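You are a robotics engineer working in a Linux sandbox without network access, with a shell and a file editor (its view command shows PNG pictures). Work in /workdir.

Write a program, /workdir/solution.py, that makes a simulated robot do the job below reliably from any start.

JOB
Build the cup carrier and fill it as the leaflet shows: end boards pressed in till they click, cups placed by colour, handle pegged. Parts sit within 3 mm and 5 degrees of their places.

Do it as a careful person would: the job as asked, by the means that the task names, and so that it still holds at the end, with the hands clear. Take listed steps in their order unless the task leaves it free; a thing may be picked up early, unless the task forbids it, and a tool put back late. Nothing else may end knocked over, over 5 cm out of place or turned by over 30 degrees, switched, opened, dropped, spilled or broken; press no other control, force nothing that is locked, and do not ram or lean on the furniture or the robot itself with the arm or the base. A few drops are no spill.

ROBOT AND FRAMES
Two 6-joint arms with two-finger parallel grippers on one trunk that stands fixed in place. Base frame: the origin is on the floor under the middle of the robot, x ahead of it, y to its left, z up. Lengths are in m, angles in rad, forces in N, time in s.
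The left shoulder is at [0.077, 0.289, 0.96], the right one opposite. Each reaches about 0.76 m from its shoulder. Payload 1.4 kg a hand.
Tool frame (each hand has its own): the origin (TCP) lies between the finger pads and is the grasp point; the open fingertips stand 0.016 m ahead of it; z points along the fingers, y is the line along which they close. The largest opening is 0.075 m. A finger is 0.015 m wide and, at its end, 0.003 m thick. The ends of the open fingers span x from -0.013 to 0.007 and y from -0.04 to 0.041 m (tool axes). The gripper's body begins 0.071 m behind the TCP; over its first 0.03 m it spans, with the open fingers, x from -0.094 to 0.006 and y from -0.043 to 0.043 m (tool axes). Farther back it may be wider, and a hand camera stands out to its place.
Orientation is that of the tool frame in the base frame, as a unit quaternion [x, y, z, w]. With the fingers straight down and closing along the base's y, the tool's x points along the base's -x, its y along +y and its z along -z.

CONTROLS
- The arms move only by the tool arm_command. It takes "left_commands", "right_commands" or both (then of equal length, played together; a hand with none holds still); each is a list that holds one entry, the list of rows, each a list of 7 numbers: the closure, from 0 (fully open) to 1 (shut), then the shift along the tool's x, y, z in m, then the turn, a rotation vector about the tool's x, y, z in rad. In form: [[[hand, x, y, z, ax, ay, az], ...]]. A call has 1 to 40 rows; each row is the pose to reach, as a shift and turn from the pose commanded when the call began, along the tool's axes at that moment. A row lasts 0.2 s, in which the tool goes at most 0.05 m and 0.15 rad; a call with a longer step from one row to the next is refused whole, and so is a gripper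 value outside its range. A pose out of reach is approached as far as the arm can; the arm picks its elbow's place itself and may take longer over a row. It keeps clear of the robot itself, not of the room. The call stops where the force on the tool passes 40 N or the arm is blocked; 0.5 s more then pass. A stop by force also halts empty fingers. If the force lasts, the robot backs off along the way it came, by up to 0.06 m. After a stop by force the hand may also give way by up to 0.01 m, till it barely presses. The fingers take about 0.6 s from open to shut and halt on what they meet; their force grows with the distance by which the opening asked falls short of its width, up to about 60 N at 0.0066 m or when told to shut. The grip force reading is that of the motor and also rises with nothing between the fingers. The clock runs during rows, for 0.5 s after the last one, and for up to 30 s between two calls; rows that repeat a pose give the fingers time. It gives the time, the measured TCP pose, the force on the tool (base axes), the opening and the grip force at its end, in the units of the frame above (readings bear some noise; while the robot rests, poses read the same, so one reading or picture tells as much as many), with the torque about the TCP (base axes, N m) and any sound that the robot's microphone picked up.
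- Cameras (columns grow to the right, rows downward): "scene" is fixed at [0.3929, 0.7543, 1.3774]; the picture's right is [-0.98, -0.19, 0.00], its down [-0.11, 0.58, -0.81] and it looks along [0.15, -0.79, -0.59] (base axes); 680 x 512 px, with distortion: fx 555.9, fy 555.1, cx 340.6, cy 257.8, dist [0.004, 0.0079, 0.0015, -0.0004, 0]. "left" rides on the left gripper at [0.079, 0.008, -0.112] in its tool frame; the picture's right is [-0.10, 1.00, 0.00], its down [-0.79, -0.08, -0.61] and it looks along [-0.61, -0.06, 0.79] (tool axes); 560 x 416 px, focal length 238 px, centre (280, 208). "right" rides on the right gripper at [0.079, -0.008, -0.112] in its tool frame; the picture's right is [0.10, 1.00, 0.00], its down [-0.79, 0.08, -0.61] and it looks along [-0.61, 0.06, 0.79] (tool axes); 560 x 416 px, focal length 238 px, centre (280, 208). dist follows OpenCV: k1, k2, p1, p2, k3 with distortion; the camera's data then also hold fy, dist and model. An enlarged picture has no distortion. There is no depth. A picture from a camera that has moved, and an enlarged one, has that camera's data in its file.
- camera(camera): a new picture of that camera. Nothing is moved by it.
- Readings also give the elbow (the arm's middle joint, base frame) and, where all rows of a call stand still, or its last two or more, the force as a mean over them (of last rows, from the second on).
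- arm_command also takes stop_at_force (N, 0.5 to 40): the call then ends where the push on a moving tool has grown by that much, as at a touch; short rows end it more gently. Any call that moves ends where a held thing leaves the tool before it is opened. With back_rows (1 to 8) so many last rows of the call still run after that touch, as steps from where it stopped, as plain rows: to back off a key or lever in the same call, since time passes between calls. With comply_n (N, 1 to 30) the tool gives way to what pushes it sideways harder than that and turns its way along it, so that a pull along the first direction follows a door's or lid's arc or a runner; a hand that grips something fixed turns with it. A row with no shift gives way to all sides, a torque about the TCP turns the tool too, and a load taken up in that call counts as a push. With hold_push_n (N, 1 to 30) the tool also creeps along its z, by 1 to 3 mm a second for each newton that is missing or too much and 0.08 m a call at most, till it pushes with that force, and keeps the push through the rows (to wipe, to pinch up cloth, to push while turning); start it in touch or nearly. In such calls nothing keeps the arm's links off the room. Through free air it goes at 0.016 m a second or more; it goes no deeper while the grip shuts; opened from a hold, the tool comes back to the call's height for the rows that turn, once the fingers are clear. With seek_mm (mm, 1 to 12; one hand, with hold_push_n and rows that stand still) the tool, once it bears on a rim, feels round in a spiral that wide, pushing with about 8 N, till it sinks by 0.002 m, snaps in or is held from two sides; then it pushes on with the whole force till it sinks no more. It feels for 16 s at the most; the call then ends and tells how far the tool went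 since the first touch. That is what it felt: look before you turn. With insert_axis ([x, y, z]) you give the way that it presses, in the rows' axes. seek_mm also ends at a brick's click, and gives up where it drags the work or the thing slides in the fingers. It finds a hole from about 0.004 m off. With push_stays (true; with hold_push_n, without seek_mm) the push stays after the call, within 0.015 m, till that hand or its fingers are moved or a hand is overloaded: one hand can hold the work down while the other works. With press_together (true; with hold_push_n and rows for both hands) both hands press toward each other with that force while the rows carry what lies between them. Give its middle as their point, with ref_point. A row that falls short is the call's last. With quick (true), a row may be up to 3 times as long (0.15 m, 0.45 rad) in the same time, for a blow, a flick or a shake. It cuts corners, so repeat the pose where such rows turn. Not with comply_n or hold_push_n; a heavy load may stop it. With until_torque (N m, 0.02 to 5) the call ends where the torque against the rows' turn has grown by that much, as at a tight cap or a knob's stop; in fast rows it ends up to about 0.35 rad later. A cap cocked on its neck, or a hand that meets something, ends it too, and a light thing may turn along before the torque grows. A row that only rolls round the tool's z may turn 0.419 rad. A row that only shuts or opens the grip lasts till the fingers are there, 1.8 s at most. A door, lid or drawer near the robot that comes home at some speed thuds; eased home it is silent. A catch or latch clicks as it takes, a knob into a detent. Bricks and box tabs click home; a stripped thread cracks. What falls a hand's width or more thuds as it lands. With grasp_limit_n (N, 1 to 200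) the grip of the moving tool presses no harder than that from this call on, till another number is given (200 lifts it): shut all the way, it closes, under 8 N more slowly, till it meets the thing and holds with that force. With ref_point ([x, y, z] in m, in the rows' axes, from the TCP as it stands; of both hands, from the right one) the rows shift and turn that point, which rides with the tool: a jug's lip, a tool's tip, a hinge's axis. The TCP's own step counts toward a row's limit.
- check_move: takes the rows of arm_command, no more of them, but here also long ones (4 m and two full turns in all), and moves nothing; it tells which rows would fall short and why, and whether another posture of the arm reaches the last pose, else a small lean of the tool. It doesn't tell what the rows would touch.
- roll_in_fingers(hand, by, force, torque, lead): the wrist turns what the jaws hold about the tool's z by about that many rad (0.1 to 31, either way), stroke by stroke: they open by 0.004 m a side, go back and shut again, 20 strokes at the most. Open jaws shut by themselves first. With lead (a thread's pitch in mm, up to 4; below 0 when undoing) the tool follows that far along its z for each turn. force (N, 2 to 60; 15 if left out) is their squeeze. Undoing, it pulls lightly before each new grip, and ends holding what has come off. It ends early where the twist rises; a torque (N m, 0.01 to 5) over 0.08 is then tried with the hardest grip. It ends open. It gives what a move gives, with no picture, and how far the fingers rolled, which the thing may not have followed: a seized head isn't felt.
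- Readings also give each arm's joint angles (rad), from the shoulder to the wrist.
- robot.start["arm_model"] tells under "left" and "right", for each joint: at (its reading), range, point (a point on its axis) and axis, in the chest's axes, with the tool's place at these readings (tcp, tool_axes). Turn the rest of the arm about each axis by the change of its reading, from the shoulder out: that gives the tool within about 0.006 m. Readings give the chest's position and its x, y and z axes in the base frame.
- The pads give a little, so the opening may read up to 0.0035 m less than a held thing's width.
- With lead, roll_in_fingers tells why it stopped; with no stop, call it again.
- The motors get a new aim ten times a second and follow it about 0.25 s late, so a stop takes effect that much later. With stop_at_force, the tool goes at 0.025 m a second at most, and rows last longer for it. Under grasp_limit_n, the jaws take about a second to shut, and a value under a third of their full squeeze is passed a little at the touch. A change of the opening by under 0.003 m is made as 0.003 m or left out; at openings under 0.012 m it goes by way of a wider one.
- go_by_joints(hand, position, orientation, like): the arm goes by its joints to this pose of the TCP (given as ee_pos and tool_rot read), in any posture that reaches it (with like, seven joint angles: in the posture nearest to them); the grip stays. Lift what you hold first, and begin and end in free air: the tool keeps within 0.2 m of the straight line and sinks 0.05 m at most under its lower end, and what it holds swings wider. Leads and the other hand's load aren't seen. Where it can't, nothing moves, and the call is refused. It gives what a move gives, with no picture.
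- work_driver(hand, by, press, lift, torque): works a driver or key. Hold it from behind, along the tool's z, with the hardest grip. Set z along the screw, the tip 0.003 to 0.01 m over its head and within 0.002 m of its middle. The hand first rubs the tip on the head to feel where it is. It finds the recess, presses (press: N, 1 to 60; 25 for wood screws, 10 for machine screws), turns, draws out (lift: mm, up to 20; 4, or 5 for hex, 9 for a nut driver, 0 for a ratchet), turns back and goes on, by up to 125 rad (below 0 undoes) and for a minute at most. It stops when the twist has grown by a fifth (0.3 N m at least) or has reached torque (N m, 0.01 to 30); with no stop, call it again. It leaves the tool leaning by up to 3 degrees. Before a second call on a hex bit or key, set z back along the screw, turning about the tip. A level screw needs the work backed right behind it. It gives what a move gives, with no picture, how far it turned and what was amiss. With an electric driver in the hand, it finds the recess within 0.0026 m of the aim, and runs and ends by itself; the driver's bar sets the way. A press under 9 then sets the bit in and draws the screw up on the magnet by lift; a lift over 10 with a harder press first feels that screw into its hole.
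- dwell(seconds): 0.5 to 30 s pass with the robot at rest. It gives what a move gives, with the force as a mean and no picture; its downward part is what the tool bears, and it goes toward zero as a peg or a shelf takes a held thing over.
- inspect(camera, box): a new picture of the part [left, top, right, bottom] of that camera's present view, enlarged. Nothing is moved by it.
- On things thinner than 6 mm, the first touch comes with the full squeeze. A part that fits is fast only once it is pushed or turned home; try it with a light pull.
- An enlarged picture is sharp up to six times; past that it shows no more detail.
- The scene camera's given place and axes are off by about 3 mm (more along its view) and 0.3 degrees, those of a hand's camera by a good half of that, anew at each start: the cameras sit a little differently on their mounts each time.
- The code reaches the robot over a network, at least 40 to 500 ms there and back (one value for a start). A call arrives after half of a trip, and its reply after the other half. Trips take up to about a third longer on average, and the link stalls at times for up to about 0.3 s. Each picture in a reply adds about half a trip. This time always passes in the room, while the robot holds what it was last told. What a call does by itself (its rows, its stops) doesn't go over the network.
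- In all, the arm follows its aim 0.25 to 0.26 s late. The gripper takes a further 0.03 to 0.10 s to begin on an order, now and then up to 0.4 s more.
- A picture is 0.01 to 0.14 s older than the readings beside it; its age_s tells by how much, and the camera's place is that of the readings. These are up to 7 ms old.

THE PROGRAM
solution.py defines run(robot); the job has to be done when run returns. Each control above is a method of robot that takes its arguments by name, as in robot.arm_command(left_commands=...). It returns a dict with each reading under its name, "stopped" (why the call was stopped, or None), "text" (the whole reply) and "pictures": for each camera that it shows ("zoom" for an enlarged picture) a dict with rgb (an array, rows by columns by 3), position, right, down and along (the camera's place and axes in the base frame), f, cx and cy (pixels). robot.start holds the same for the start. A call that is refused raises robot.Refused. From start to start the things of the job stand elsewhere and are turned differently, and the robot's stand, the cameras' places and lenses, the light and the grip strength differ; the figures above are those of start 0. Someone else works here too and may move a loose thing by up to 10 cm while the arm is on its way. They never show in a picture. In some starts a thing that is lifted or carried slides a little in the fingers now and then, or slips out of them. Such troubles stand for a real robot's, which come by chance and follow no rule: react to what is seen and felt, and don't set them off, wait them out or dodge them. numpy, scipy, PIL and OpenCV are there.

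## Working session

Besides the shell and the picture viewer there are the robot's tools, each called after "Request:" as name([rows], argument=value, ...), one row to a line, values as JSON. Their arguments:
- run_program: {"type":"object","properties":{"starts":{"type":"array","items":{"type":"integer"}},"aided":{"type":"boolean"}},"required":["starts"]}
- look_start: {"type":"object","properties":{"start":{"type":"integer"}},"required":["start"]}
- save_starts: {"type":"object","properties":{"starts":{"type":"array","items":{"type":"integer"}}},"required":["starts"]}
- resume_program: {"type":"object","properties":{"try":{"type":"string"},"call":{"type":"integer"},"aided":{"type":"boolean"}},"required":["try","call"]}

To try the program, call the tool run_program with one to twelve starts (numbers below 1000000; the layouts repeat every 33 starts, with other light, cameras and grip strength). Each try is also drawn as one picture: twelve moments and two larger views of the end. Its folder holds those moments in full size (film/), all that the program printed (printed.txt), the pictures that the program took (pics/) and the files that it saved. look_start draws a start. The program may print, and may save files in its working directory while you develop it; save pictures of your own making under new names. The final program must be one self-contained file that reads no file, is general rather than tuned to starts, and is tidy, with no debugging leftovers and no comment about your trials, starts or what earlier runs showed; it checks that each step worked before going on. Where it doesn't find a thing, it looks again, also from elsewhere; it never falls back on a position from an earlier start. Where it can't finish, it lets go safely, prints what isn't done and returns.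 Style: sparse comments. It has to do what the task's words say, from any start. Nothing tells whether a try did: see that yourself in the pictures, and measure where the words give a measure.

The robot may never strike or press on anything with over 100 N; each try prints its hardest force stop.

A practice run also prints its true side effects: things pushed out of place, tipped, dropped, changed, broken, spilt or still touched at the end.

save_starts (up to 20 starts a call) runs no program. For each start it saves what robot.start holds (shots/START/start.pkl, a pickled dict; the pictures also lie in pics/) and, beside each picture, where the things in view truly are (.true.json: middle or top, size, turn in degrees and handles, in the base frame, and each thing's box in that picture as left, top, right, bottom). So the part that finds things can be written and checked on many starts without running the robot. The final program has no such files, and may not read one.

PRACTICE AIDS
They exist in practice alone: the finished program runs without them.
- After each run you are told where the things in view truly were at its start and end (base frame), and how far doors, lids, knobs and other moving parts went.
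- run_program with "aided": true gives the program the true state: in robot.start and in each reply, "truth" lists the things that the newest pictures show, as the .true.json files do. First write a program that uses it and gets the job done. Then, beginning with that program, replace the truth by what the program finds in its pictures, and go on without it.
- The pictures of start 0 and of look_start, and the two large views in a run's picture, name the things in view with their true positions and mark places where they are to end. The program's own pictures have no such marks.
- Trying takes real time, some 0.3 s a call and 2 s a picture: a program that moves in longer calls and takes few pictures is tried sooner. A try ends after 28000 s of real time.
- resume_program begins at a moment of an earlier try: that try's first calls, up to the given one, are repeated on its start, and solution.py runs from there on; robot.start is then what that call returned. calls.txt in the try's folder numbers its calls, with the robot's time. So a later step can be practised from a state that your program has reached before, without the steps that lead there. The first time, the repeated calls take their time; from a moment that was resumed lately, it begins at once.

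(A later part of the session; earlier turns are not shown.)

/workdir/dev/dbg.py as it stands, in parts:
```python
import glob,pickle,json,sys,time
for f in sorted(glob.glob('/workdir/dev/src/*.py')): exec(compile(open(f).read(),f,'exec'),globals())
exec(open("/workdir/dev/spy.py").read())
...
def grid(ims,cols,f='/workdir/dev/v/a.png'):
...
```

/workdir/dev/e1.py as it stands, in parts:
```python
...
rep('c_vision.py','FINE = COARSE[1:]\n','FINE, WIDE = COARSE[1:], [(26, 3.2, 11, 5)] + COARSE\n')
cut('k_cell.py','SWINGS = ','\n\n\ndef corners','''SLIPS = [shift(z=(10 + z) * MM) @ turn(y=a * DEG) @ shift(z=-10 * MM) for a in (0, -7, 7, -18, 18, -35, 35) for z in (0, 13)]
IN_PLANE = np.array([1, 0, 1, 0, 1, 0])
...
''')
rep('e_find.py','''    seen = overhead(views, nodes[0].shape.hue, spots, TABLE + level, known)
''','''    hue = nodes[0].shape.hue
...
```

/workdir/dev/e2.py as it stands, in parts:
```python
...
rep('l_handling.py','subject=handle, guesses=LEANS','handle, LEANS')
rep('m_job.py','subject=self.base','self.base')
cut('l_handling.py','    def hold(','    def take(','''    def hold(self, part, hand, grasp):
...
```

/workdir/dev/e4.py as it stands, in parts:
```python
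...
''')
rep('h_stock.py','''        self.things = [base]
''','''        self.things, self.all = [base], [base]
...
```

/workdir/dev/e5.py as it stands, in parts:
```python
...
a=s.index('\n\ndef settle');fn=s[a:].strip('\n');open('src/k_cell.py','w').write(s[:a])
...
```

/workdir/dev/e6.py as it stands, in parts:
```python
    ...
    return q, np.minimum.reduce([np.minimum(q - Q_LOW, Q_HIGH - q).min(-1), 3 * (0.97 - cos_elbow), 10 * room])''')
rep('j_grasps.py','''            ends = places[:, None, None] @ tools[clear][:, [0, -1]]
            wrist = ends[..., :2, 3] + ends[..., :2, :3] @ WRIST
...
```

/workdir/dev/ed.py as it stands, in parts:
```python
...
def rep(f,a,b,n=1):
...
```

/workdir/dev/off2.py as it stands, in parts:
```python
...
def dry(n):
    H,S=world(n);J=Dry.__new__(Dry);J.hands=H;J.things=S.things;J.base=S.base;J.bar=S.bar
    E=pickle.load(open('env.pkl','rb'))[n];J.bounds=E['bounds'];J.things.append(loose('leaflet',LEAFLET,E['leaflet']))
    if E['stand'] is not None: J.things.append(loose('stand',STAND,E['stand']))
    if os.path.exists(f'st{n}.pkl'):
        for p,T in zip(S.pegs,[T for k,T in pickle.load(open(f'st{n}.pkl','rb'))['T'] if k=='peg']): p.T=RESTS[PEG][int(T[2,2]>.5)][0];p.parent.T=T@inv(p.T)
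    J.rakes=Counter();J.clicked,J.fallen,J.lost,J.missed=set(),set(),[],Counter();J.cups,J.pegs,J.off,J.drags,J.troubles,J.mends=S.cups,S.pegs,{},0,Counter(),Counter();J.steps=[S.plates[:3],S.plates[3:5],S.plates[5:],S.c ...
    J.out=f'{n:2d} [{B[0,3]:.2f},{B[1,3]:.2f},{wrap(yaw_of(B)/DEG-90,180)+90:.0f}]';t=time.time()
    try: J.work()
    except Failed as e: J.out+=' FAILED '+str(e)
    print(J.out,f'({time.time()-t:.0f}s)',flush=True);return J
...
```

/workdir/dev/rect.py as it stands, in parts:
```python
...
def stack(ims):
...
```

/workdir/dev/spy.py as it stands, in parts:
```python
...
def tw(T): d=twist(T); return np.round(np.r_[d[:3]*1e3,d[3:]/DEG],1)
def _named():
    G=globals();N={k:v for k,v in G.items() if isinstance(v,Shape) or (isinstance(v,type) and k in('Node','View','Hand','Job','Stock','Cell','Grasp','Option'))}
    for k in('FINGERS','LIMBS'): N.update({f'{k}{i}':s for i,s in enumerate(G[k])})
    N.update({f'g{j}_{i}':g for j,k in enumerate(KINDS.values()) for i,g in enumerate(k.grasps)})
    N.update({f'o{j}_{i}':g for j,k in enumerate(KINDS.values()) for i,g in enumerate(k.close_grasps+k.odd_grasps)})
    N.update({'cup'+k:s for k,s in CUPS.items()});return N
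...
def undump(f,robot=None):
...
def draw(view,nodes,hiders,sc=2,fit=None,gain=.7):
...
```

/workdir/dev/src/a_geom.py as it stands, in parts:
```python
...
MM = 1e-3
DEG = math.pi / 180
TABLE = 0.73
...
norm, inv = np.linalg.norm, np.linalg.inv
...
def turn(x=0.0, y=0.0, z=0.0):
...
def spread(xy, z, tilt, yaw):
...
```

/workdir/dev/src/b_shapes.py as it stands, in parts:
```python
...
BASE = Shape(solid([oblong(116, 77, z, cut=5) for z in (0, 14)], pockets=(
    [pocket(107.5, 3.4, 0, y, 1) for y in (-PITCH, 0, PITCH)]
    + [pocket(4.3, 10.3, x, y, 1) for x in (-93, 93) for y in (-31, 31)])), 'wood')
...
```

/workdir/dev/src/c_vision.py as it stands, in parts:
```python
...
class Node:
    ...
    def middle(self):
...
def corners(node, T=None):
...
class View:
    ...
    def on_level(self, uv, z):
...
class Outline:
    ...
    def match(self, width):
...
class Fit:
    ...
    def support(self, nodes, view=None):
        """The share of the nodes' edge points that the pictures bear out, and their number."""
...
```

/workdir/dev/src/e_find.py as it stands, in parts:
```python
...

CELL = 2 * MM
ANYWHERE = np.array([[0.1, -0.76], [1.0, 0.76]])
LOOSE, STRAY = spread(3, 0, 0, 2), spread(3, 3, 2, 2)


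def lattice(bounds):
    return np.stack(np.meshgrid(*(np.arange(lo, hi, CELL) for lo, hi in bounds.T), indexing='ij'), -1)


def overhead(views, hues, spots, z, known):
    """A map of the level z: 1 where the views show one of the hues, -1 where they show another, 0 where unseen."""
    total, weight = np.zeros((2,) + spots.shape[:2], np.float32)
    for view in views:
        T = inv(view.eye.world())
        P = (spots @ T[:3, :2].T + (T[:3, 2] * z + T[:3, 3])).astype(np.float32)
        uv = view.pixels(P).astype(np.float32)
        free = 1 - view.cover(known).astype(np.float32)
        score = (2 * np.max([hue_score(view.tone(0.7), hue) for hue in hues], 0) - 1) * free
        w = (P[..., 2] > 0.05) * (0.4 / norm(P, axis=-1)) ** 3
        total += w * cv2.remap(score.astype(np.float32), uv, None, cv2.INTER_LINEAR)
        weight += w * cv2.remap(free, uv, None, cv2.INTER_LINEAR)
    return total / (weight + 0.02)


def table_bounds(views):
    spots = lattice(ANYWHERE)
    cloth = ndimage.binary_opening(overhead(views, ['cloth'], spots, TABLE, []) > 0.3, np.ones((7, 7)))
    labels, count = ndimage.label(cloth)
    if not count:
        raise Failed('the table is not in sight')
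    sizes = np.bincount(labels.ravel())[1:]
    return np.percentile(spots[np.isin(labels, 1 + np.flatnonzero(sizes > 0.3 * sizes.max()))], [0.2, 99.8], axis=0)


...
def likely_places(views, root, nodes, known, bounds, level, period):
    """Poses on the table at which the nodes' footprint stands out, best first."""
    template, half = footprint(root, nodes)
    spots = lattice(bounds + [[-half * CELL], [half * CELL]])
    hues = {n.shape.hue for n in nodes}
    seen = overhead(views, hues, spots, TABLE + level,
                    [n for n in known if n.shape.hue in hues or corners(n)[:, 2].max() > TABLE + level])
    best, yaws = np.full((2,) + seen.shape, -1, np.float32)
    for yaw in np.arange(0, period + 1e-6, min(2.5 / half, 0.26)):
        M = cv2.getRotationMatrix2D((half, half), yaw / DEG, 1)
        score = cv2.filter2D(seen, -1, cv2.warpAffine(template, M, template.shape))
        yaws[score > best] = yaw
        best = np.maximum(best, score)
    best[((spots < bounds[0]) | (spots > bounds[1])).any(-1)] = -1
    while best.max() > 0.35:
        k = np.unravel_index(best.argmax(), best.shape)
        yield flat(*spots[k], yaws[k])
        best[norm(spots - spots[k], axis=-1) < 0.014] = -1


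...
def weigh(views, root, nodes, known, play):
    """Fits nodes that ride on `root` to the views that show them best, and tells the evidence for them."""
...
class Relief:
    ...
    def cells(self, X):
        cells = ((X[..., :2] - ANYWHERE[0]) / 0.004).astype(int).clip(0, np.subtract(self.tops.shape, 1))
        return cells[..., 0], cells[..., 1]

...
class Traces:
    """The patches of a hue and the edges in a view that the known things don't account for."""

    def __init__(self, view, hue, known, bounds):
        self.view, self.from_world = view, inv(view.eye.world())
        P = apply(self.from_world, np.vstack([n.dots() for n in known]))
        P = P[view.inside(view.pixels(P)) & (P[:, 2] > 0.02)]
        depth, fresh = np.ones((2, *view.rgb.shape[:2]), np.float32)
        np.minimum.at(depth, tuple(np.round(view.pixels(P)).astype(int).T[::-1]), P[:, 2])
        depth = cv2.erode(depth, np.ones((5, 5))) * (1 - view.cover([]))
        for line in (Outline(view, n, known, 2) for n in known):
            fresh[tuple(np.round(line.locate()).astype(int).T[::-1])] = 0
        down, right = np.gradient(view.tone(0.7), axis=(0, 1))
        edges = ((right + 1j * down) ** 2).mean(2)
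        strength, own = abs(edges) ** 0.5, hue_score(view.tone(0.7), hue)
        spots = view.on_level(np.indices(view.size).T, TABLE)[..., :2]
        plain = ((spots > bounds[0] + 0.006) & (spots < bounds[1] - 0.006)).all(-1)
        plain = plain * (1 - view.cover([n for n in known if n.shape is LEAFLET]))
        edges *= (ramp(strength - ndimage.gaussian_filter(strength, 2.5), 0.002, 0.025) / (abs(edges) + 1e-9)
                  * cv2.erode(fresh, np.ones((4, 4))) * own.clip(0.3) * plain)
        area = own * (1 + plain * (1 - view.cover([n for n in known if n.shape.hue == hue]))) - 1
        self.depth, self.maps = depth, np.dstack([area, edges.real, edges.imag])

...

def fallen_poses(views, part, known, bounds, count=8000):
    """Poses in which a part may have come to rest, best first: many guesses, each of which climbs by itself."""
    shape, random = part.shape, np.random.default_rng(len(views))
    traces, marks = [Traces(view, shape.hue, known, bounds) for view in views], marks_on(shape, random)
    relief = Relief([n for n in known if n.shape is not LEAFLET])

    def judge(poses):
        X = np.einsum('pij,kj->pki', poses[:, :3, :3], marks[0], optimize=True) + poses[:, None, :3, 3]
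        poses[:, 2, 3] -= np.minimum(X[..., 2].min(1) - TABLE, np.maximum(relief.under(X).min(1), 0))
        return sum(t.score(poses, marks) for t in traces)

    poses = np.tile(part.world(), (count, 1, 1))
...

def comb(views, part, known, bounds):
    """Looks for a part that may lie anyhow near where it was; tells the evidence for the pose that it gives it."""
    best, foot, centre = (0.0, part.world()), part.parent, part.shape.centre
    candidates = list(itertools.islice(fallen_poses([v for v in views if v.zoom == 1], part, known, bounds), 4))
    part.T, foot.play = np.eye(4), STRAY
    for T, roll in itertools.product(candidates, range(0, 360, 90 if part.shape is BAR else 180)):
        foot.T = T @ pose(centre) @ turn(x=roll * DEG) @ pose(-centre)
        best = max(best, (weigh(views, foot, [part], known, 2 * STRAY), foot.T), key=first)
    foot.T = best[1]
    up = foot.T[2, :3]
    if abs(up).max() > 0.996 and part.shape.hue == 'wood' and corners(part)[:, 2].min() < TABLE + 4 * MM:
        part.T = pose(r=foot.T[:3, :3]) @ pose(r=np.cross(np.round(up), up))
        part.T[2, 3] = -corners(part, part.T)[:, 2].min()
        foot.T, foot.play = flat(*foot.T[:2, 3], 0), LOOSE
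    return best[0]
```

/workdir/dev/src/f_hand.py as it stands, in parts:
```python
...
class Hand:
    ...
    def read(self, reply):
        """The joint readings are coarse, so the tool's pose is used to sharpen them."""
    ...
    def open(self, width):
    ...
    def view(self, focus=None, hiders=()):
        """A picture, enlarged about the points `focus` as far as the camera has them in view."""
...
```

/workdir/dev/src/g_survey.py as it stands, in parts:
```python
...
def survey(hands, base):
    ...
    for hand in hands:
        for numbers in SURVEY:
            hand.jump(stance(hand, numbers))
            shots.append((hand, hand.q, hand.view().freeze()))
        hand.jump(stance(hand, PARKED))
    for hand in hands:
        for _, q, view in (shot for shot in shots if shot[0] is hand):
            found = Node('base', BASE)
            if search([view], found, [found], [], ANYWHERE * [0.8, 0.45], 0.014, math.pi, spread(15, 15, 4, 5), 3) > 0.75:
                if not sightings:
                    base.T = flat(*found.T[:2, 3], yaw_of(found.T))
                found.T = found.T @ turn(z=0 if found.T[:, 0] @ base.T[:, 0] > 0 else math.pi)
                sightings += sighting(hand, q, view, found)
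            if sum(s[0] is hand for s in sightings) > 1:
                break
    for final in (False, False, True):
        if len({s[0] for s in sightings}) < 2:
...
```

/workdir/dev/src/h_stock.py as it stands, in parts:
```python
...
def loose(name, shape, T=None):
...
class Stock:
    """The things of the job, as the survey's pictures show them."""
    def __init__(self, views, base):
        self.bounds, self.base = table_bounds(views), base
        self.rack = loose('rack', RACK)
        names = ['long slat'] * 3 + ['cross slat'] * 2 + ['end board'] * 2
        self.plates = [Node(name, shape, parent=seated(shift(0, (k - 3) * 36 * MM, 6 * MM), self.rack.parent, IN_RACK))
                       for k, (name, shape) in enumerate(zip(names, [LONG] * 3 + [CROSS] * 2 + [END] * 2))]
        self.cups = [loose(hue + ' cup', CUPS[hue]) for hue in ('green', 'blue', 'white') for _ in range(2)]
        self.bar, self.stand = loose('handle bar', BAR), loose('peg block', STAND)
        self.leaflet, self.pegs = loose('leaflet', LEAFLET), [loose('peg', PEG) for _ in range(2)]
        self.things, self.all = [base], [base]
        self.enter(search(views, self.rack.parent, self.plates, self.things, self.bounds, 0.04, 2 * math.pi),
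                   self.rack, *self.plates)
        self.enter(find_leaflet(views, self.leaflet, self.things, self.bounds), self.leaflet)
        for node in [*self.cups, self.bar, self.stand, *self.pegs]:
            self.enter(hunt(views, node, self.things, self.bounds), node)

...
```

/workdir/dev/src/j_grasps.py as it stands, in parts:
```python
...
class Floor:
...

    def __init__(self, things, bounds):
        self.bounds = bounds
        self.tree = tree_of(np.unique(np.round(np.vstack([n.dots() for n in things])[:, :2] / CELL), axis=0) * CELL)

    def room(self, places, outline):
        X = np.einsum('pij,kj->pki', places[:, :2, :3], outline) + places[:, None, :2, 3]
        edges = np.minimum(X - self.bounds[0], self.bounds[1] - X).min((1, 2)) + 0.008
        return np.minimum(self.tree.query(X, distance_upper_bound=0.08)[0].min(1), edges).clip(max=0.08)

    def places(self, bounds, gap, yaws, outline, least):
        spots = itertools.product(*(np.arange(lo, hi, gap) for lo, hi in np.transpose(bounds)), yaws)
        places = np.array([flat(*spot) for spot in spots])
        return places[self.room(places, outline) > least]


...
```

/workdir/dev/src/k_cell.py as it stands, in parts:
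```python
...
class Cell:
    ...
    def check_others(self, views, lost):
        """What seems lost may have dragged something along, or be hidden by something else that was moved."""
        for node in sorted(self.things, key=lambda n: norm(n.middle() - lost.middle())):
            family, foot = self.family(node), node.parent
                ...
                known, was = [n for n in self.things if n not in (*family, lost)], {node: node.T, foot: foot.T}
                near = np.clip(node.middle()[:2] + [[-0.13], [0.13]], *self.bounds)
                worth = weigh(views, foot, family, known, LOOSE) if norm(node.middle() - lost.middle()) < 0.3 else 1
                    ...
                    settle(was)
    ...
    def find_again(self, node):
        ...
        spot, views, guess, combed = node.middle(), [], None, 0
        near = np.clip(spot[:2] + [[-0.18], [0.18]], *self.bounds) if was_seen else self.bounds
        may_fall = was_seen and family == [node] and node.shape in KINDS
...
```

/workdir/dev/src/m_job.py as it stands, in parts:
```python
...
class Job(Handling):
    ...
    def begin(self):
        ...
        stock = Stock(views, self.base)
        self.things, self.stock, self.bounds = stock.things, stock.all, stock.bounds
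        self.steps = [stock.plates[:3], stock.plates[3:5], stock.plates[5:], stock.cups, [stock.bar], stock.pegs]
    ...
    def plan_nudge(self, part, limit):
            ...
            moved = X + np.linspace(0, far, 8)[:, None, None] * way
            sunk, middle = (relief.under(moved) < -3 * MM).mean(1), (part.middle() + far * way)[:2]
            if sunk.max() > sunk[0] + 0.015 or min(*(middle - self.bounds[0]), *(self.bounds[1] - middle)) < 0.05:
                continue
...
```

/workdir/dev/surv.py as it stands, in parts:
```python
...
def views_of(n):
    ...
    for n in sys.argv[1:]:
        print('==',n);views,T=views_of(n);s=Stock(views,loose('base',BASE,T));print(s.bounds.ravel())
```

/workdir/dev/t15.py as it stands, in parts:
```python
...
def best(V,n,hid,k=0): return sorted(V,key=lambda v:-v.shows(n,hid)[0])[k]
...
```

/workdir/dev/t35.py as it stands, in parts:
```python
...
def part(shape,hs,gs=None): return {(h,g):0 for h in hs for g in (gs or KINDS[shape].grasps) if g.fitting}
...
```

```bash
cd /workdir/dev; cat > e23.py <<'E'
from ed import *
rep('e_find.py','''ANYWHERE = np.array([[0.1, -0.76], [1.0, 0.76]])
LOOSE, STRAY = spread(3, 0, 0, 2), spread(3, 3, 2, 2)


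def lattice(bounds):
    return np.stack(np.meshgrid(*(np.arange(lo, hi, CELL) for lo, hi in bounds.T), indexing='ij'), -1)
''','''LOOSE, STRAY = spread(3, 0, 0, 2), spread(3, 3, 2, 2)


class Area:
    """A level rectangle, from its low and its high corner in axes that are turned by `yaw`."""

    def __init__(self, ends, yaw=0.0):
        self.ends, self.yaw, self.axes = np.array(ends), yaw, turn(z=yaw)[:2, :2]

    def depth(self, X):
        """How far inside each point is."""
        X = X[..., :2] @ self.axes
        return np.minimum(X - self.ends[0], self.ends[1] - X).min(-1)

    def near(self, spot, far):
        return Area(np.clip(spot[:2] @ self.axes + [[-far], [far]], *self.ends), self.yaw)

    def lattice(self, margin=0.0):
        X = np.array(list(itertools.product(*self.ends.T))) @ self.axes.T
        lines = (np.arange(lo - margin, hi + margin, CELL) for lo, hi in zip(X.min(0), X.max(0)))
        return np.stack(np.meshgrid(*lines, indexing='ij'), -1)


ANYWHERE, MIDDLE = Area([[0.1, -0.76], [1.0, 0.76]]), Area([[0.08, -0.35], [0.81, 0.35]])
''')
rep('e_find.py','''def table_bounds(views):
    spots = lattice(ANYWHERE)
''','''def find_table(views):
    """The rectangle that fits the cloth most tightly at its near edge and at its sides."""
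    spots = ANYWHERE.lattice()
''')
rep('e_find.py','''    return np.percentile(spots[np.isin(labels, 1 + np.flatnonzero(sizes > 0.3 * sizes.max()))], [0.2, 99.8], axis=0)
''','''    X = spots[np.isin(labels, 1 + np.flatnonzero(sizes > 0.3 * sizes.max()))]
    areas = [Area(np.percentile(X @ turn(z=yaw)[:2, :2], [0.2, 99.8], axis=0), yaw)
             for yaw in np.arange(-8, 8.1, 0.25) * DEG]
    return min(areas, key=lambda a: np.ptp(a.ends[:, 1]) + X.mean(0) @ a.axes[:, 0] - a.ends[0, 0])
''')
rep('e_find.py','''    spots = lattice(bounds + [[-half * CELL], [half * CELL]])
''','''    spots = area.lattice(half * CELL)
''')
rep('e_find.py','''    best[((spots < bounds[0]) | (spots > bounds[1])).any(-1)] = -1
''','''    best[area.depth(spots) < 0.012] = -1
''')
rep('e_find.py','ANYWHERE[0]','ANYWHERE.ends[0]')
rep('e_find.py','''        spots = view.on_level(np.indices(view.size).T, TABLE)[..., :2]
        plain = ((spots > bounds[0] + 0.006) & (spots < bounds[1] - 0.006)).all(-1)
''','''        plain = table.depth(view.on_level(np.indices(view.size).T, TABLE)) > 0.006
''')
rep('e_find.py','def __init__(self, view, hue, known, bounds)','def __init__(self, view, hue, known, table)')
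rep('e_find.py','def fallen_poses(views, part, known, bounds,','def fallen_poses(views, part, known, table,')
rep('e_find.py','Traces(view, shape.hue, known, bounds)','Traces(view, shape.hue, known, table)')
rep('e_find.py','def comb(views, part, known, bounds)','def comb(views, part, known, table)')
rep('e_find.py','part, known, bounds), 4))','part, known, table), 4))')
rep('g_survey.py','ANYWHERE * [0.8, 0.45]','MIDDLE')
rep('h_stock.py','lattice(bounds)','area.lattice()')
rep('h_stock.py','table_bounds','find_table')
rep('j_grasps.py','''    def __init__(self, things, bounds):
        self.bounds = bounds''','''    def __init__(self, things, table):
        self.table = table''')
rep('j_grasps.py','np.minimum(X - self.bounds[0], self.bounds[1] - X).min((1, 2)) + 0.008','self.table.depth(X).min(1) + 0.008')
rep('j_grasps.py','''    def places(self, bounds, gap, yaws, outline, least):
        spots = itertools.product(*(np.arange(lo, hi, gap) for lo, hi in np.transpose(bounds)), yaws)''','''    def places(self, ends, gap, yaws, outline, least):
        spots = itertools.product(*(np.arange(lo, hi, gap) for lo, hi in np.transpose(ends)), yaws)''')
rep('k_cell.py','np.clip(node.middle()[:2] + [[-0.13], [0.13]], *self.bounds)','self.bounds.near(node.middle(), 0.14)')
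rep('k_cell.py','np.clip(spot[:2] + [[-0.18], [0.18]], *self.bounds)','self.bounds.near(spot, 0.19)')
rep('m_job.py','''(part.middle() + far * way)[:2]
            if sunk.max() > sunk[0] + 0.015 or min(*(middle - self.bounds[0]), *(self.bounds[1] - middle)) < 0.05:''','''(part.middle() + far * way)[:2]
            if sunk.max() > sunk[0] + 0.015 or self.bounds.depth(middle) < 0.05:''')
import re,glob
for f in glob.glob('src/*.py'):
    s=open(f).read();t=s.replace('self.bounds','self.table').replace('stock.bounds','stock.table');t=re.sub(r'\bbounds\b','area',t)
    if t!=s: open(f,'w').write(t)
E
cat ed.py; python e23.py; grep -n "area" src/*.py | grep -v "c_vision\|b_shapes" | cut -c1-150
sed -i "s/J.bounds=E\['bounds'\]/J.table=Area(E['bounds'])/" off2.py; sed -i "s/print(s.bounds.ravel())/print(s.table.ends.ravel(),s.table.yaw\/DEG)/" surv.py
sed -i "s/'Grasp','Option')/'Grasp','Option','Area')/" spy.py
cat >> spy.py <<'E'
_up2=upgrade
def upgrade(job):
    _up2(job)
    if not hasattr(job,'table'): job.table=Area(job.bounds)
    return job
E
(OMP_NUM_THREADS=1 python surv.py 87 79 80 81 82 83 > /tmp/a.txt 2>&1 &  OMP_NUM_THREADS=1 python surv.py 84 85 86 66 73 78 > /tmp/b.txt 2>&1; wait); sleep 20; cat /tmp/a.txt /tmp/b.txt | grep -v calib | sed -E 's/^  \. [a-z ]+ ([0-9.]+) \[.*/\1/' | tr '\n' ' ' | sed 's/==/\n/g'
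```

```text
import sys
def rep(f,a,b,n=1):
    p='/workdir/dev/src/'+f;s=open(p).read()
    assert s.count(a)>=1,(f,a)
    assert n==0 or s.count(a)==n,(f,a,s.count(a))
    open(p,'w').write(s.replace(a,b))
def cut(f,a,z,b):
    "replace from the start of a up to (not including) z; z=None: to the end"
    p='/workdir/dev/src/'+f;s=open(p).read()
    assert s.count(a)==1,(f,a,s.count(a))
    i=s.index(a);j=len(s) if z is None else s.index(z,i+1)
    open(p,'w').write(s[:i]+b+s[j:])
src/e_find.py:54:    areas = [Area(np.percentile(X @ turn(z=yaw)[:2, :2], [0.2, 99.8], axis=0), yaw)
src/e_find.py:56:    return min(areas, key=lambda a: np.ptp(a.ends[:, 1]) + X.mean(0) @ a.axes[:, 0] - a.ends[0, 0])
src/e_find.py:71:def likely_places(views, root, nodes, known, area, level, period):
src/e_find.py:74:    spots = area.lattice(half * CELL)
src/e_find.py:84:    best[area.depth(spots) < 0.012] = -1
src/e_find.py:93:    areas, hues = np.transpose([v.shows(n, hiders) for v in views for n in nodes])
src/e_find.py:95:    gain = 1.2 + 7 / math.sqrt(areas.max() + 50)
src/e_find.py:96:    return share * min(1, gain * hues.sum() / (areas.sum() + 1e-6)) * count / (count + 2)
src/e_find.py:112:def search(views, root, nodes, known, area, level, period, play=spread(8, 0, 0, 5), count=5):
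src/e_find.py:115:    for place in itertools.islice(likely_places(views, root, nodes, known, area, level, period), count):
src/e_find.py:158:        area = own * (1 + plain * (1 - view.cover([n for n in known if n.shape.hue == hue]))) - 1
src/e_find.py:159:        self.depth, self.maps = depth, np.dstack([area, edges.real, edges.imag])
src/e_find.py:171:        area, cos, sin, depth = np.moveaxis(sample(self.blurred, uv), -1, 0)
src/e_find.py:175:        worth = np.where(marks[3].any(1), (front > 0) * along, area * front / z) / z
src/h_stock.py:26:def hunt(views, node, known, area):
src/h_stock.py:30:        worth = search(views, node.parent, [node], known, area, level * MM, period * DEG, spread(8, 0, 0, 8))
src/h_stock.py:36:def find_leaflet(views, leaflet, known, area):
src/h_stock.py:38:    spots = area.lattice()
src/k_cell.py:213:    def seek(self, views, node, family, known, area):
src/k_cell.py:218:            return search(views, foot, parts, known, area, 0.04 if len(parts) > 2 else 0.014, 2 * math.pi)
src/k_cell.py:219:        return hunt(views, node, known, area) if node.shape in RESTS else 0.0

 87 0.71 1.67 0.84 0.83 0.77 0.71 0.86 0.85 0.87 0.84 0.81 0.76 [ 0.3635 -0.5205  1.0049  0.5256] 1.25 
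 79 0.79 1.97 0.83 0.82 0.72 0.69 0.85 0.83 0.87 0.86 0.8 0.8 [ 0.3097 -0.4685  0.9818  0.5788] -1.25 
 80 0.73 1.9 0.78 0.78 0.71 0.7 0.8 0.74 0.86 0.84 0.8 0.76 [ 0.2172 -0.4706  0.8858  0.5781] -0.25 
 81 0.78 1.96 0.86 0.86 0.79 0.78 0.86 0.85 0.86 0.86 0.81 0.8 [ 0.308 -0.52   0.978  0.526] 0.0 
 82 0.77 1.62 0.85 0.83 0.77 0.74 0.85 0.81 0.86 0.83 0.81 0.74 [ 0.3048 -0.5656  0.9701  0.4785] 0.25 
 83 0.7 1.88 0.84 0.82 0.73 0.7 0.85 0.28 0.87 0.84 0.75 0.74 [ 0.27  -0.522  0.94   0.524] 0.0 
 84 0.73 1.96 0.83 0.78 0.75 0.72 0.84 0.81 0.85 0.84 0.82 0.74 [ 0.2582 -0.4699  0.9256  0.5753] 1.25 
 85 0.74 1.96 0.84 0.82 0.76 0.76 0.86 0.86 0.87 0.86 0.8 0.76 [ 0.3212 -0.4664  0.9917  0.5811] -1.75 
 86 0.76 1.93 0.78 0.76 0.67 0.67 0.81 0.8 0.87 0.81 0.8 0.75 [ 0.2589 -0.4696  0.9233  0.5775] 1.0 
 66 0.8 1.87 0.85 0.85 0.77 0.73 0.86 0.86 0.86 0.87 0.8 0.72 [ 0.324 -0.568  0.99   0.48 ] 0.0 
 73 0.72 1.94 0.85 0.84 0.76 0.71 0.84 0.84 0.83 0.84 0.81 0.61 [ 0.2714 -0.5234  0.94    0.526 ] -0.75 
 78 0.75 1.89 0.84 0.82 0.81 0.76 0.86 0.81 0.88 0.85 0.81 0.72 [ 0.2111 -0.5206  0.8771  0.5268] 1.25 
```

```bash
cd /workdir/runs; grep -n "review\|UPSET\|SITS.*cup" 034_start79/log.txt | cut -c1-420 | tail -30; cat 034_start79/printed.txt | tail -5
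```

```text
276:372 824s SITS blue cup 0.0022054630770919205
289:387 845s SITS blue cup 0.0011460966762807672
329:436 946s SITS green cup 0.0012903810008643693
354:470 1022s SITS green cup 0.00032867438542625866
383:507 1106s SITS white cup 0.0028071800438530794
400:528 1136s SITS white cup 0.0007583207414854329
433:569 1211s SITS white cup 0.001561273531064159
462:607 1291s SITS blue cup 0.000919127971428066
467:612 1303s review [('long slat', 0.2), ('long slat', 0.6), ('long slat', 0.2), ('cross slat', 0.0), ('cross slat', 0.2), ('end board', 0.5), ('end board', 0.8), ('green cup', 1.9), ('green cup', 1.0), ('blue cup', 1.1), ('blue cup', 0.3), ('white cup', 1.1), ('white cup', 1.5)]
567:736 1555s UPSET the peg is not where it was
646:842 1784s review [('long slat', 0.4), ('long slat', 0.3), ('long slat', 0.0), ('cross slat', 0.1), ('cross slat', 0.2), ('end board', 0.4), ('end board', 0.7), ('green cup', 1.7), ('green cup', 0.4), ('blue cup', 3.8), ('blue cup', 0.8), ('white cup', 0.7), ('white cup', 1.4), ('handle bar', 1.4), ('peg', 0.6), ('peg', 0.5)]
the peg is not where it was
off its place: blue cup by 3.8 mm
```

```bash
cd /workdir/dev; grep -A13 "== 83" /tmp/a.txt | grep -v calib; head -16 ../runs/034_start83/log.txt | grep cup; cat > t101.py <<'E'
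from surv import *
job,_=undump(sorted(glob.glob('../runs/034_start83/ck*.pkl'))[0])
views,T=views_of(83)
S=Stock(views,loose('base',BASE,T))
c=S.cups[5];known=[n for n in S.all[:S.all.index(c)]]
for P in itertools.islice(likely_places(views,c.parent,[c],known,S.table,.066,0),12):
    c.parent.T=P;print(tw(P),round(weigh(views,c.parent,[c],known,spread(8,0,0,8)),2),tw(c.parent.T))
spots=ANYWHERE.lattice()
a=overhead(views,['white'],spots,TABLE+.066,[n for n in known if n.shape.hue=='white' or corners(n)[:,2].max()>TABLE+.066]);c=overhead(views,['cloth'],spots,TABLE,[])
cv2.imwrite('v/a.png',np.vstack([(127+127*x[::-1,::-1]).clip(0,255) for x in(a,c)]).astype(np.uint8))
E
OMP_NUM_THREADS=1 python t101.py | tail -13
```

```text
== 83
  . rack 0.7 [0.4187 0.3067 0.74  ]
  . leaflet 1.88 [0.8129 0.0368 0.8625]
  . green cup 0.84 [ 0.3794 -0.3092  0.766 ]
  . green cup 0.82 [ 0.3514 -0.1774  0.766 ]
  . blue cup 0.73 [ 0.5665 -0.3732  0.766 ]
  . blue cup 0.7 [ 0.4664 -0.224   0.766 ]
  . white cup 0.85 [ 0.63   -0.1762  0.766 ]
  . white cup 0.28 [ 0.7638 -0.5122  0.766 ]
  . handle bar 0.87 [ 0.6601 -0.3884  0.738 ]
  . peg block 0.84 [ 0.4326 -0.3891  0.745 ]
32 28s green cup 0.84 [ 0.3803 -0.3102  0.766 ]
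32 28s green cup 0.82 [ 0.3528 -0.1777  0.766 ]
32 28s blue cup 0.73 [ 0.5679 -0.3738  0.766 ]
32 28s blue cup 0.7 [ 0.4677 -0.2246  0.766 ]
32 28s white cup 0.85 [ 0.6311 -0.1763  0.766 ]
32 28s white cup 0.79 [ 0.2716 -0.3487  0.766 ]
  . peg 0.74 [ 0.4555 -0.4716  0.7368]
[ 352. -178.  730.    0.    0.    0.] 0.0 [ 351.4 -178.2  730.    -0.    -0.    -0.3]
[ 466. -224.  730.    0.    0.    0.] 0.0 [ 466.3 -223.4  730.    -0.    -0.     0. ]
[ 380. -310.  730.    0.    0.    0.] 0.0 [ 379.6 -308.9  730.     0.    -0.    -0.1]
[ 766. -510.  730.    0.    0.    0.] 0.28 [ 763.8 -512.2  730.     0.    -0.     0.1]
[ 856. -226.  730.    0.    0.    0.] 0.21 [ 856.3 -224.5  730.    -0.     0.     0. ]
[ 858. -212.  730.    0.    0.    0.] 0.25 [ 857.1 -207.8  730.    -0.     0.     0.1]
[ 854. -368.  730.    0.    0.    0.] 0.15 [ 851.3 -365.9  730.    -0.    -0.    -0.1]
[ 282. -350.  730.    0.    0.    0.] 0.78 [ 271.3 -348.2  730.     0.    -0.     0.3]
[ 630. -176.  730.    0.    0.    0.] 0.0 [ 630.8 -176.   730.     0.    -0.     0.1]
[ 856. -240.  730.    0.    0.    0.] 0.2 [ 853.7 -239.   730.    -0.     0.    -0. ]
[ 856. -260.  730.    0.    0.    0.] 0.17 [ 852.  -259.6  730.    -0.    -0.    -0.4]
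[ 856. -286.  730.    0.    0.    0.] 0.15 [ 851.5 -285.3  730.    -0.    -0.     0. ]
```

View /workdir/dev/v/a.png

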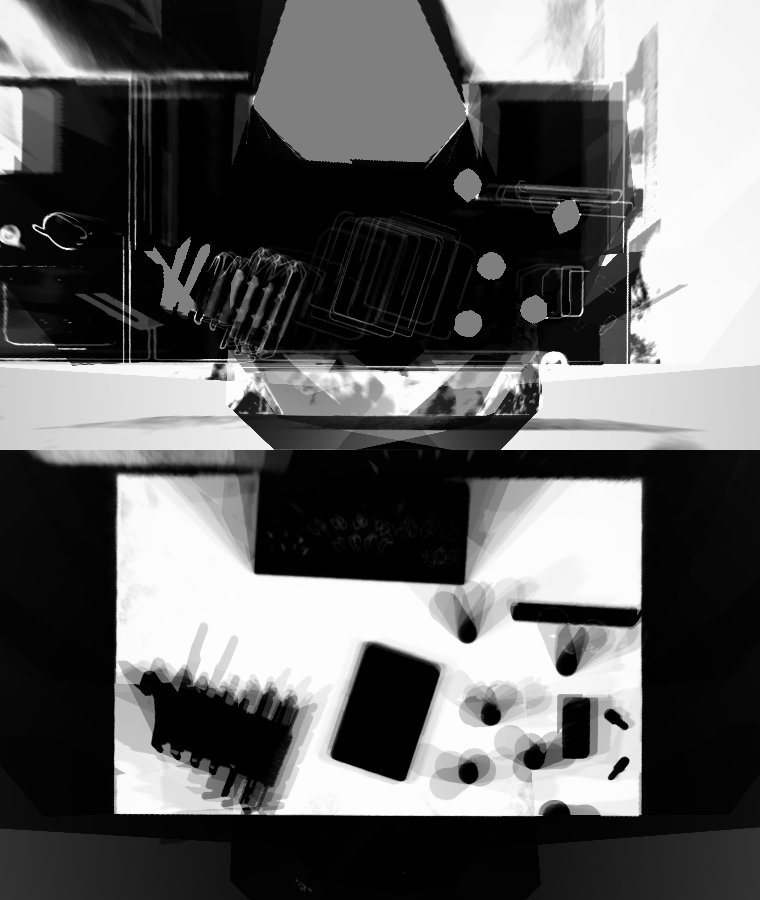

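```bash
cd /workdir/dev; cat > e24.py <<'E'
from ed import *
rep('e_find.py','''    best[area.depth(spots) < 0.012] = -1
''','''    best[area.depth(spots) < (WOODEN_RIM if 'wood' in hues else -WOODEN_RIM)] = -1
''')
rep('e_find.py','''CELL = 2 * MM
''','''CELL = 2 * MM
WOODEN_RIM = 0.012
''')
rep('e_find.py','''    for place in itertools.islice(likely_places(views, root, nodes, known, area, level, period), count):
''','''    for k, place in enumerate(likely_places(views, root, nodes, known, area, level, period)):
        if k >= (count if best[0] > 0.6 else 4 * count):
            break
''')
E
python e24.py
(OMP_NUM_THREADS=1 python surv.py 87 79 80 81 82 83 > /tmp/a.txt 2>&1 &  OMP_NUM_THREADS=1 python surv.py 84 85 86 66 73 78 > /tmp/b.txt 2>&1; wait); cat /tmp/a.txt /tmp/b.txt | grep -v calib | sed -E 's/^  \. [a-z ]+ ([0-9.]+) \[.*/\1/' | tr '\n' ' ' | sed 's/==/\n/g'; sed -n 560,650p ../runs/034_start79/log.txt | grep -v "step\|again \[" | cut -c1-170 | head -60
```

```text
 87 0.71 1.67 0.84 0.83 0.77 0.71 0.86 0.85 0.87 0.84 0.81 0.76 [ 0.3635 -0.5205  1.0049  0.5256] 1.25 
 79 0.79 1.97 0.83 0.82 0.72 0.69 0.85 0.83 0.87 0.86 0.8 0.8 [ 0.3097 -0.4685  0.9818  0.5788] -1.25 
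 80 0.73 1.9 0.78 0.78 0.71 0.7 0.8 0.74 0.86 0.84 0.8 0.76 [ 0.2172 -0.4706  0.8858  0.5781] -0.25 
 81 0.78 1.96 0.86 0.86 0.79 0.78 0.86 0.85 0.86 0.86 0.81 0.8 [ 0.308 -0.52   0.978  0.526] 0.0 
 82 0.77 1.62 0.85 0.83 0.77 0.74 0.85 0.81 0.86 0.83 0.81 0.74 [ 0.3048 -0.5656  0.9701  0.4785] 0.25 
 83 0.7 1.88 0.84 0.82 0.73 0.7 0.85 0.79 0.87 0.84 0.75 0.74 [ 0.27  -0.522  0.94   0.524] 0.0 
 84 0.73 1.96 0.83 0.78 0.75 0.72 0.84 0.81 0.85 0.84 0.82 0.74 [ 0.2582 -0.4699  0.9256  0.5753] 1.25 
 85 0.74 1.96 0.84 0.82 0.76 0.76 0.86 0.86 0.87 0.86 0.8 0.76 [ 0.3212 -0.4664  0.9917  0.5811] -1.75 
 86 0.76 1.93 0.78 0.76 0.67 0.67 0.81 0.8 0.87 0.81 0.8 0.75 [ 0.2589 -0.4696  0.9233  0.5775] 1.0 
 66 0.8 1.87 0.85 0.85 0.77 0.73 0.86 0.86 0.86 0.87 0.8 0.72 [ 0.324 -0.568  0.99   0.48 ] 0.0 
 73 0.72 1.94 0.85 0.84 0.76 0.71 0.84 0.84 0.83 0.84 0.81 0.61 [ 0.2714 -0.5234  0.94    0.526 ] -0.75 
 78 0.75 1.89 0.84 0.82 0.81 0.76 0.86 0.81 0.88 0.85 0.81 0.72 [ 0.2111 -0.5206  0.8771  0.5268] 1.25 732 1538s look [4.0, 4.0] [0.81, 0.81] 69 [-0.2 -0.1 -1.4  0.3 -0.3 -0. ] [ 0.9 -0.4  0.7 -0.2  0.   0.2] [1.19, 1.18] 0.78 [0.77, 0.8]
732 1538s      seen [ 0.2  0.1 -0.  -1.1 -0.6 -0. ] [0.2 0.3 0. ] [0. 0. 0. 0. 0. 0.]
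732 1538s SITS peg 0.0006219224274624592
732 1538s checkpoint
732 1538s PLAN peg right False 10.3 [ 11.5   0.   19.5  -0.  -90.   -0. ] 0.022299999924482394 0.022299999999999986 [0.1922 0.5719 2.0953 0.4234 1.5246 1.2426]
733 1543s travel right [0, 1, 0]
736 1555s look [1.9] [0.51] 3 [ 0.7  0.1  2.3  0.5 -0.2  0. ] [0.5, 0.51, 0.52] 0.02 [0.02]
736 1555s UPSET the peg is not where it was
736 1555s checkpoint
737 1555s again peg 1 0.71 [ 0.4274 -0.4135  0.7368]
737 1555s travel right [0, 1, 0]
739 1564s again peg 2 0.76 [ 0.4271 -0.4128  0.7368]
739 1564s PLAN peg right False 9.8 [ 11.5   0.    6.   -0.  -90.   -0. ] 0.022299999934715653 0.022299999999999875 [0.0649 0.4988 2.2289 0.3591 1.5192 1.1242]
740 1568s travel right [0, 1, 0]
742 1575s look [1.8] [0.8] 2 [ 1.   1.3  2.4  0.1 -0.2  0. ] [1.21, 1.22] 0.83 [0.83]
744 1577s look [4.0] [0.86] 0 [ 0.2  0.2 -0.1 -0.  -0.1  0. ] [1.29, 1.29] 0.85 [0.85]
745 1581s at [ 0.2  0.7 -0.5 -0.1  0.   0.1]
746 1583s shut 0.0127 [ 0.3  0.8 -0.  -0.1  0.1  0.1]
747 1586s travel right [1, 2, 1]
751 1594s look [3.2] [0.79] 1 [ 0.  0.  0.  0.  0. -0.] [1.18, 1.18] 0.79 [0.79]
758 1607s look [4.0] [0.83] 0 [-0.1 -0.8 -0.1  0.  -0.  -0. ] [1.25, 1.25] 0.83 [0.83]
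758 1607s checkpoint
758 1607s PLAN peg left True 6.2 [   9.5    0.    25.5   -0.  -122.    -0. ] 0.019274348697881694 0.0090416222790207 [-0.0289  0.6873  1.8021  0.8475  0.5875  1.3745]
758 1607s travel right [0, 1, 0]
760 1615s travel left [0, 2, 1]
763 1621s look [2.0] [0.84] 2 [ 2.1 -1.   2.2  0.   0.1 -0.1] [1.25, 1.25] 0.82 [0.82]
765 1623s look [4.0] [0.84] 2 [ 0.1 -0.9  2.6 -0.   0.   0.1] [1.26, 1.26] 0.84 [0.84]
767 1628s at [ 2.7 -0.7  0.2 -0.1  0.5  0.1]
768 1630s shut 0.0127 [ 2.4 -0.9  0.4 -0.1  0.4  0.2]
769 1632s travel left [2, 2, 5]
772 1650s watch 1.8 1575 [ 0.214   0.0858 -0.0966]
772 1650s travel right [0, 2, 2]
776 1662s look [4.0, 2.4] [0.78, 0.86] 64 [-3.8  0.4 -0.2 -0.4 -0.5 -0.2] [ 1.3 -0.5 -2.6  0.2  0.6 -0.2] [1.18, 1.19] 0.77 [0.73, 0.85]
776 1662s      seen [ 3.9 -2.7 64.7  4.  -0.4  0.1] [-0.5  0.2  0.1] [-2.2  0.2  2.4  0.  -0.7  0.1]
779 1666s look [4.0, 3.4] [0.77, 0.84] 23 [-0.1  1.   0.7  0.1  0.  -0.1] [ 0.6  0.1 -1.  -0.2  0.8  0.2] [1.15, 1.19] 0.79 [0.74, 0.86]
779 1666s      seen [ 1.5 -0.7 29.5 -0.9  0.   0.2] [0.  0.4 0. ] [-2.1  0.3  2.1 -0.1 -0.1 -0.2]
781 1672s      in [ 1.1 -1.5 22.3 -0.7  0.1  0.2] [-0.7  0.8  2.3]
782 1675s      shaken [-0.4 -0.6 21.   0.1  0.5  0.2] [-1.8 -1.2  1.6]
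784 1675s look [4.0, 3.7] [0.81, 0.82] 14 [ 0.6 -0.6 -0.4  0.   0.1 -0. ] [ 0.4  0.2 -0.2 -0.1  0.1  0.1] [1.19, 1.18] 0.77 [0.73, 0.81]
784 1675s      seen [ 0.1 -1.  21.5  0.2 -0.1  0.5] [-1.8 -1.2  1.6] [-1.9  0.3  1.9 -0.1 -0.8 -0.2]
791 1684s look [4.0, 3.9] [0.81, 0.83] 15 [ 1.1  0.2 -0.8  0.   0.2 -0.2] [ 1.  -0.1  0.2 -0.1 -0.1  0.2] [1.21, 1.21] 0.78 [0.75, 0.84]
791 1684s      seen [-0.2 -0.3 18.7  0.5  0.7  0.2] [-1.   1.1  6.7] [-2.   0.3  2.3 -0.1 -1.5 -0.1]
795 1690s look [4.0, 3.7] [0.81, 0.83] 15 [-1.7 -0.   0.2 -0.1 -0.2 -0. ] [ 0.3 -0.  -0.  -0.   0.2 -0.1] [1.2, 1.2] 0.78 [0.74, 0.82]
795 1690s      seen [-0.4 -0.1 18.6  0.1  0.7  0.5] [0.9 0.4 1.3] [-1.9  0.3  2.4 -0.1 -2.7 -0. ]
800 1697s look [4.0, 3.8] [0.84, 0.83] 50 [ 1.2 -0.1  0.7  0.  -0.2  0.5] [-0.   0.   0.3 -0.2  0.2 -0. ] [1.23, 1.21] 0.82 [0.81, 0.82]
800 1697s      seen [-0.2 -0.6 18.2 -0.3  0.3 -0. ] [-0.4 -0.2 -0.6] [0. 0. 0. 0. 0. 0.]
800 1697s SITS peg 0.01825348747859882
800 1697s checkpoint
800 1697s travel right [1, 2, 1]
804 1712s travel left [0, 2, 1]
807 1727s watch 4.1 914 [ 0.2813  0.0629 -0.083 ]
807 1727s travel right [5, 2, 1]
812 1742s look [4.0, 4.0] [0.82, 0.82] 94 [ 0.5 -1.9 -0.3  0.3  0.8 -0.2] [-5.3 -0.8 -0.7  0.5 -1.3 -0.5] [0.87, 1.2] 0.81 [0.8, 0.81]
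812 1742s      seen [ 0.4 -0.3 18.5  1.  -0.3  0. ] [-1.1  0.9  0.4] [0. 0. 0. 0. 0. 0.]
814 1748s at [-0.9 -0.1  0.6  0.1  0.1  0.1]
815 1750s shut 0.0125 [-0.9 -0.1  0.6  0.1  0.1 -0.1]
817 1750s look [3.6, 4.0] [0.81, 0.82] 15 [-0.6 -0.2 -0.6 -0.2 -0.1 -0.1] [ 1.4  0.4  1.6  0.1 -0.   0.1] [1.19, 1.19] 0.75 [0.69, 0.85]
817 1750s      seen [ 0.4 -0.3 18.5  1.  -0.3 -0. ] [ 0.2 -0.4  2.8] [ 1.1  0.3  0.2  0.3 -0.4 -0.1]
824 1760s look [3.9, 4.0] [0.81, 0.83] 15 [-0.4 -0.9  0.2 -0.2 -0.2  0. ] [ 0.4  0.3  1.8 -0.   0.1  0.1] [1.17, 1.17] 0.72 [0.67, 0.83]
824 1760s      seen [ 0.2  0.3 11.2 -0.3 -0.3  0. ] [-0.5 -0.7  8.5] [ 0.8  0.2  0.8  0.3 -0.5 -0.1]
```

```bash
cd /workdir/dev; tail -8 ../runs/034_start79/log.txt | cut -c1-200; cat > t102.py <<'E'
from dbg import *
job,views,sights,subject,guesses=undump('../runs/034_start79/look0842.pkl');upgrade(job)
c=[n for n in job.cups if 'blue' in n.name]
print([tw(inv(n.parent.seat)@n.parent.T) for n in c])
fit=job.match(views,sights,subject,guesses)
print([tw(inv(n.parent.seat)@n.parent.T) for n in job.cups],[[np.round(fit.support([n],v),2) for v in views] for n in job.cups])
grid([draw(v,None,None,1.5,fit) for v in views],2)
E
OMP_NUM_THREADS=1 python t102.py
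```

```text
839 1780s watch 1.8 468 [-0.0391 -0.2044 -0.1386]
839 1780s travel left [0, 1, 0]
840 1784s watch 1.1 2295 [ 0.2548 -0.0426 -0.1132]
842 1784s look [1.6, 1.7] [0.8, 0.8] 23 [ 1.7 -1.1  1.9  0.6 -0.  -0. ] [ 0.7 -0.6  1.  -0.5 -0.2  0. ] [1.23, 1.23] 0.87 [0.87, 0.0]
842 1784s review [('long slat', 0.4), ('long slat', 0.3), ('long slat', 0.0), ('cross slat', 0.1), ('cross slat', 0.2), ('end board', 0.4), ('end board', 0.7), ('green cup', 1.7), ('green cup', 0.4), 
842 1784s travel left [0, 1, 0]
843 1792s travel right [0, 1, 0]
844 1799s end 2157 214
[array([-0.2,  0.6, -0.3,  0.1,  0.1, -0. ]), array([-0.4, -0.8, -0. ,  0. ,  0.1,  0. ])]
  . look [1.6, 1.7] [np.float64(0.8), np.float64(0.8)] 23 [ 1.7 -1.1  1.9  0.6 -0.  -0. ] [ 0.7 -0.6  1.  -0.5 -0.2  0. ] [np.float64(1.23), np.float64(1.23)] 0.87 [np.float64(0.87), 0.0]
[array([ 1.7,  0.3,  0. , -0. , -0.1,  0. ]), array([-0.1,  0.4, -0.1, -0. ,  0. ,  0. ]), array([ 1.8,  3.4, -0.3,  0. ,  0. ,  0. ]), array([-0.5, -0.6, -0.3,  0. ,  0.1, -0. ]), array([ 0.3, -0.7,  0. , -0.1,  0. ,  0. ]), array([-0.5, -1.3,  0. , -0.1,  0. ,  0. ])] [[array([ 0.87, 30.46]), array([ 0.77, 61.02])], [array([ 0.82, 40.05]), array([ 0.78, 39.29])], [array([ 0.61, 38.69]), array([ 0.68, 41.42])], [array([ 0.68, 28.34]), array([ 0.7 , 55.55])], [array([ 0.87, 31.63]), array([ 0.8 , 58.55])], [array([ 0.85, 47.06]), array([ 0.84, 38.13])]]
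```

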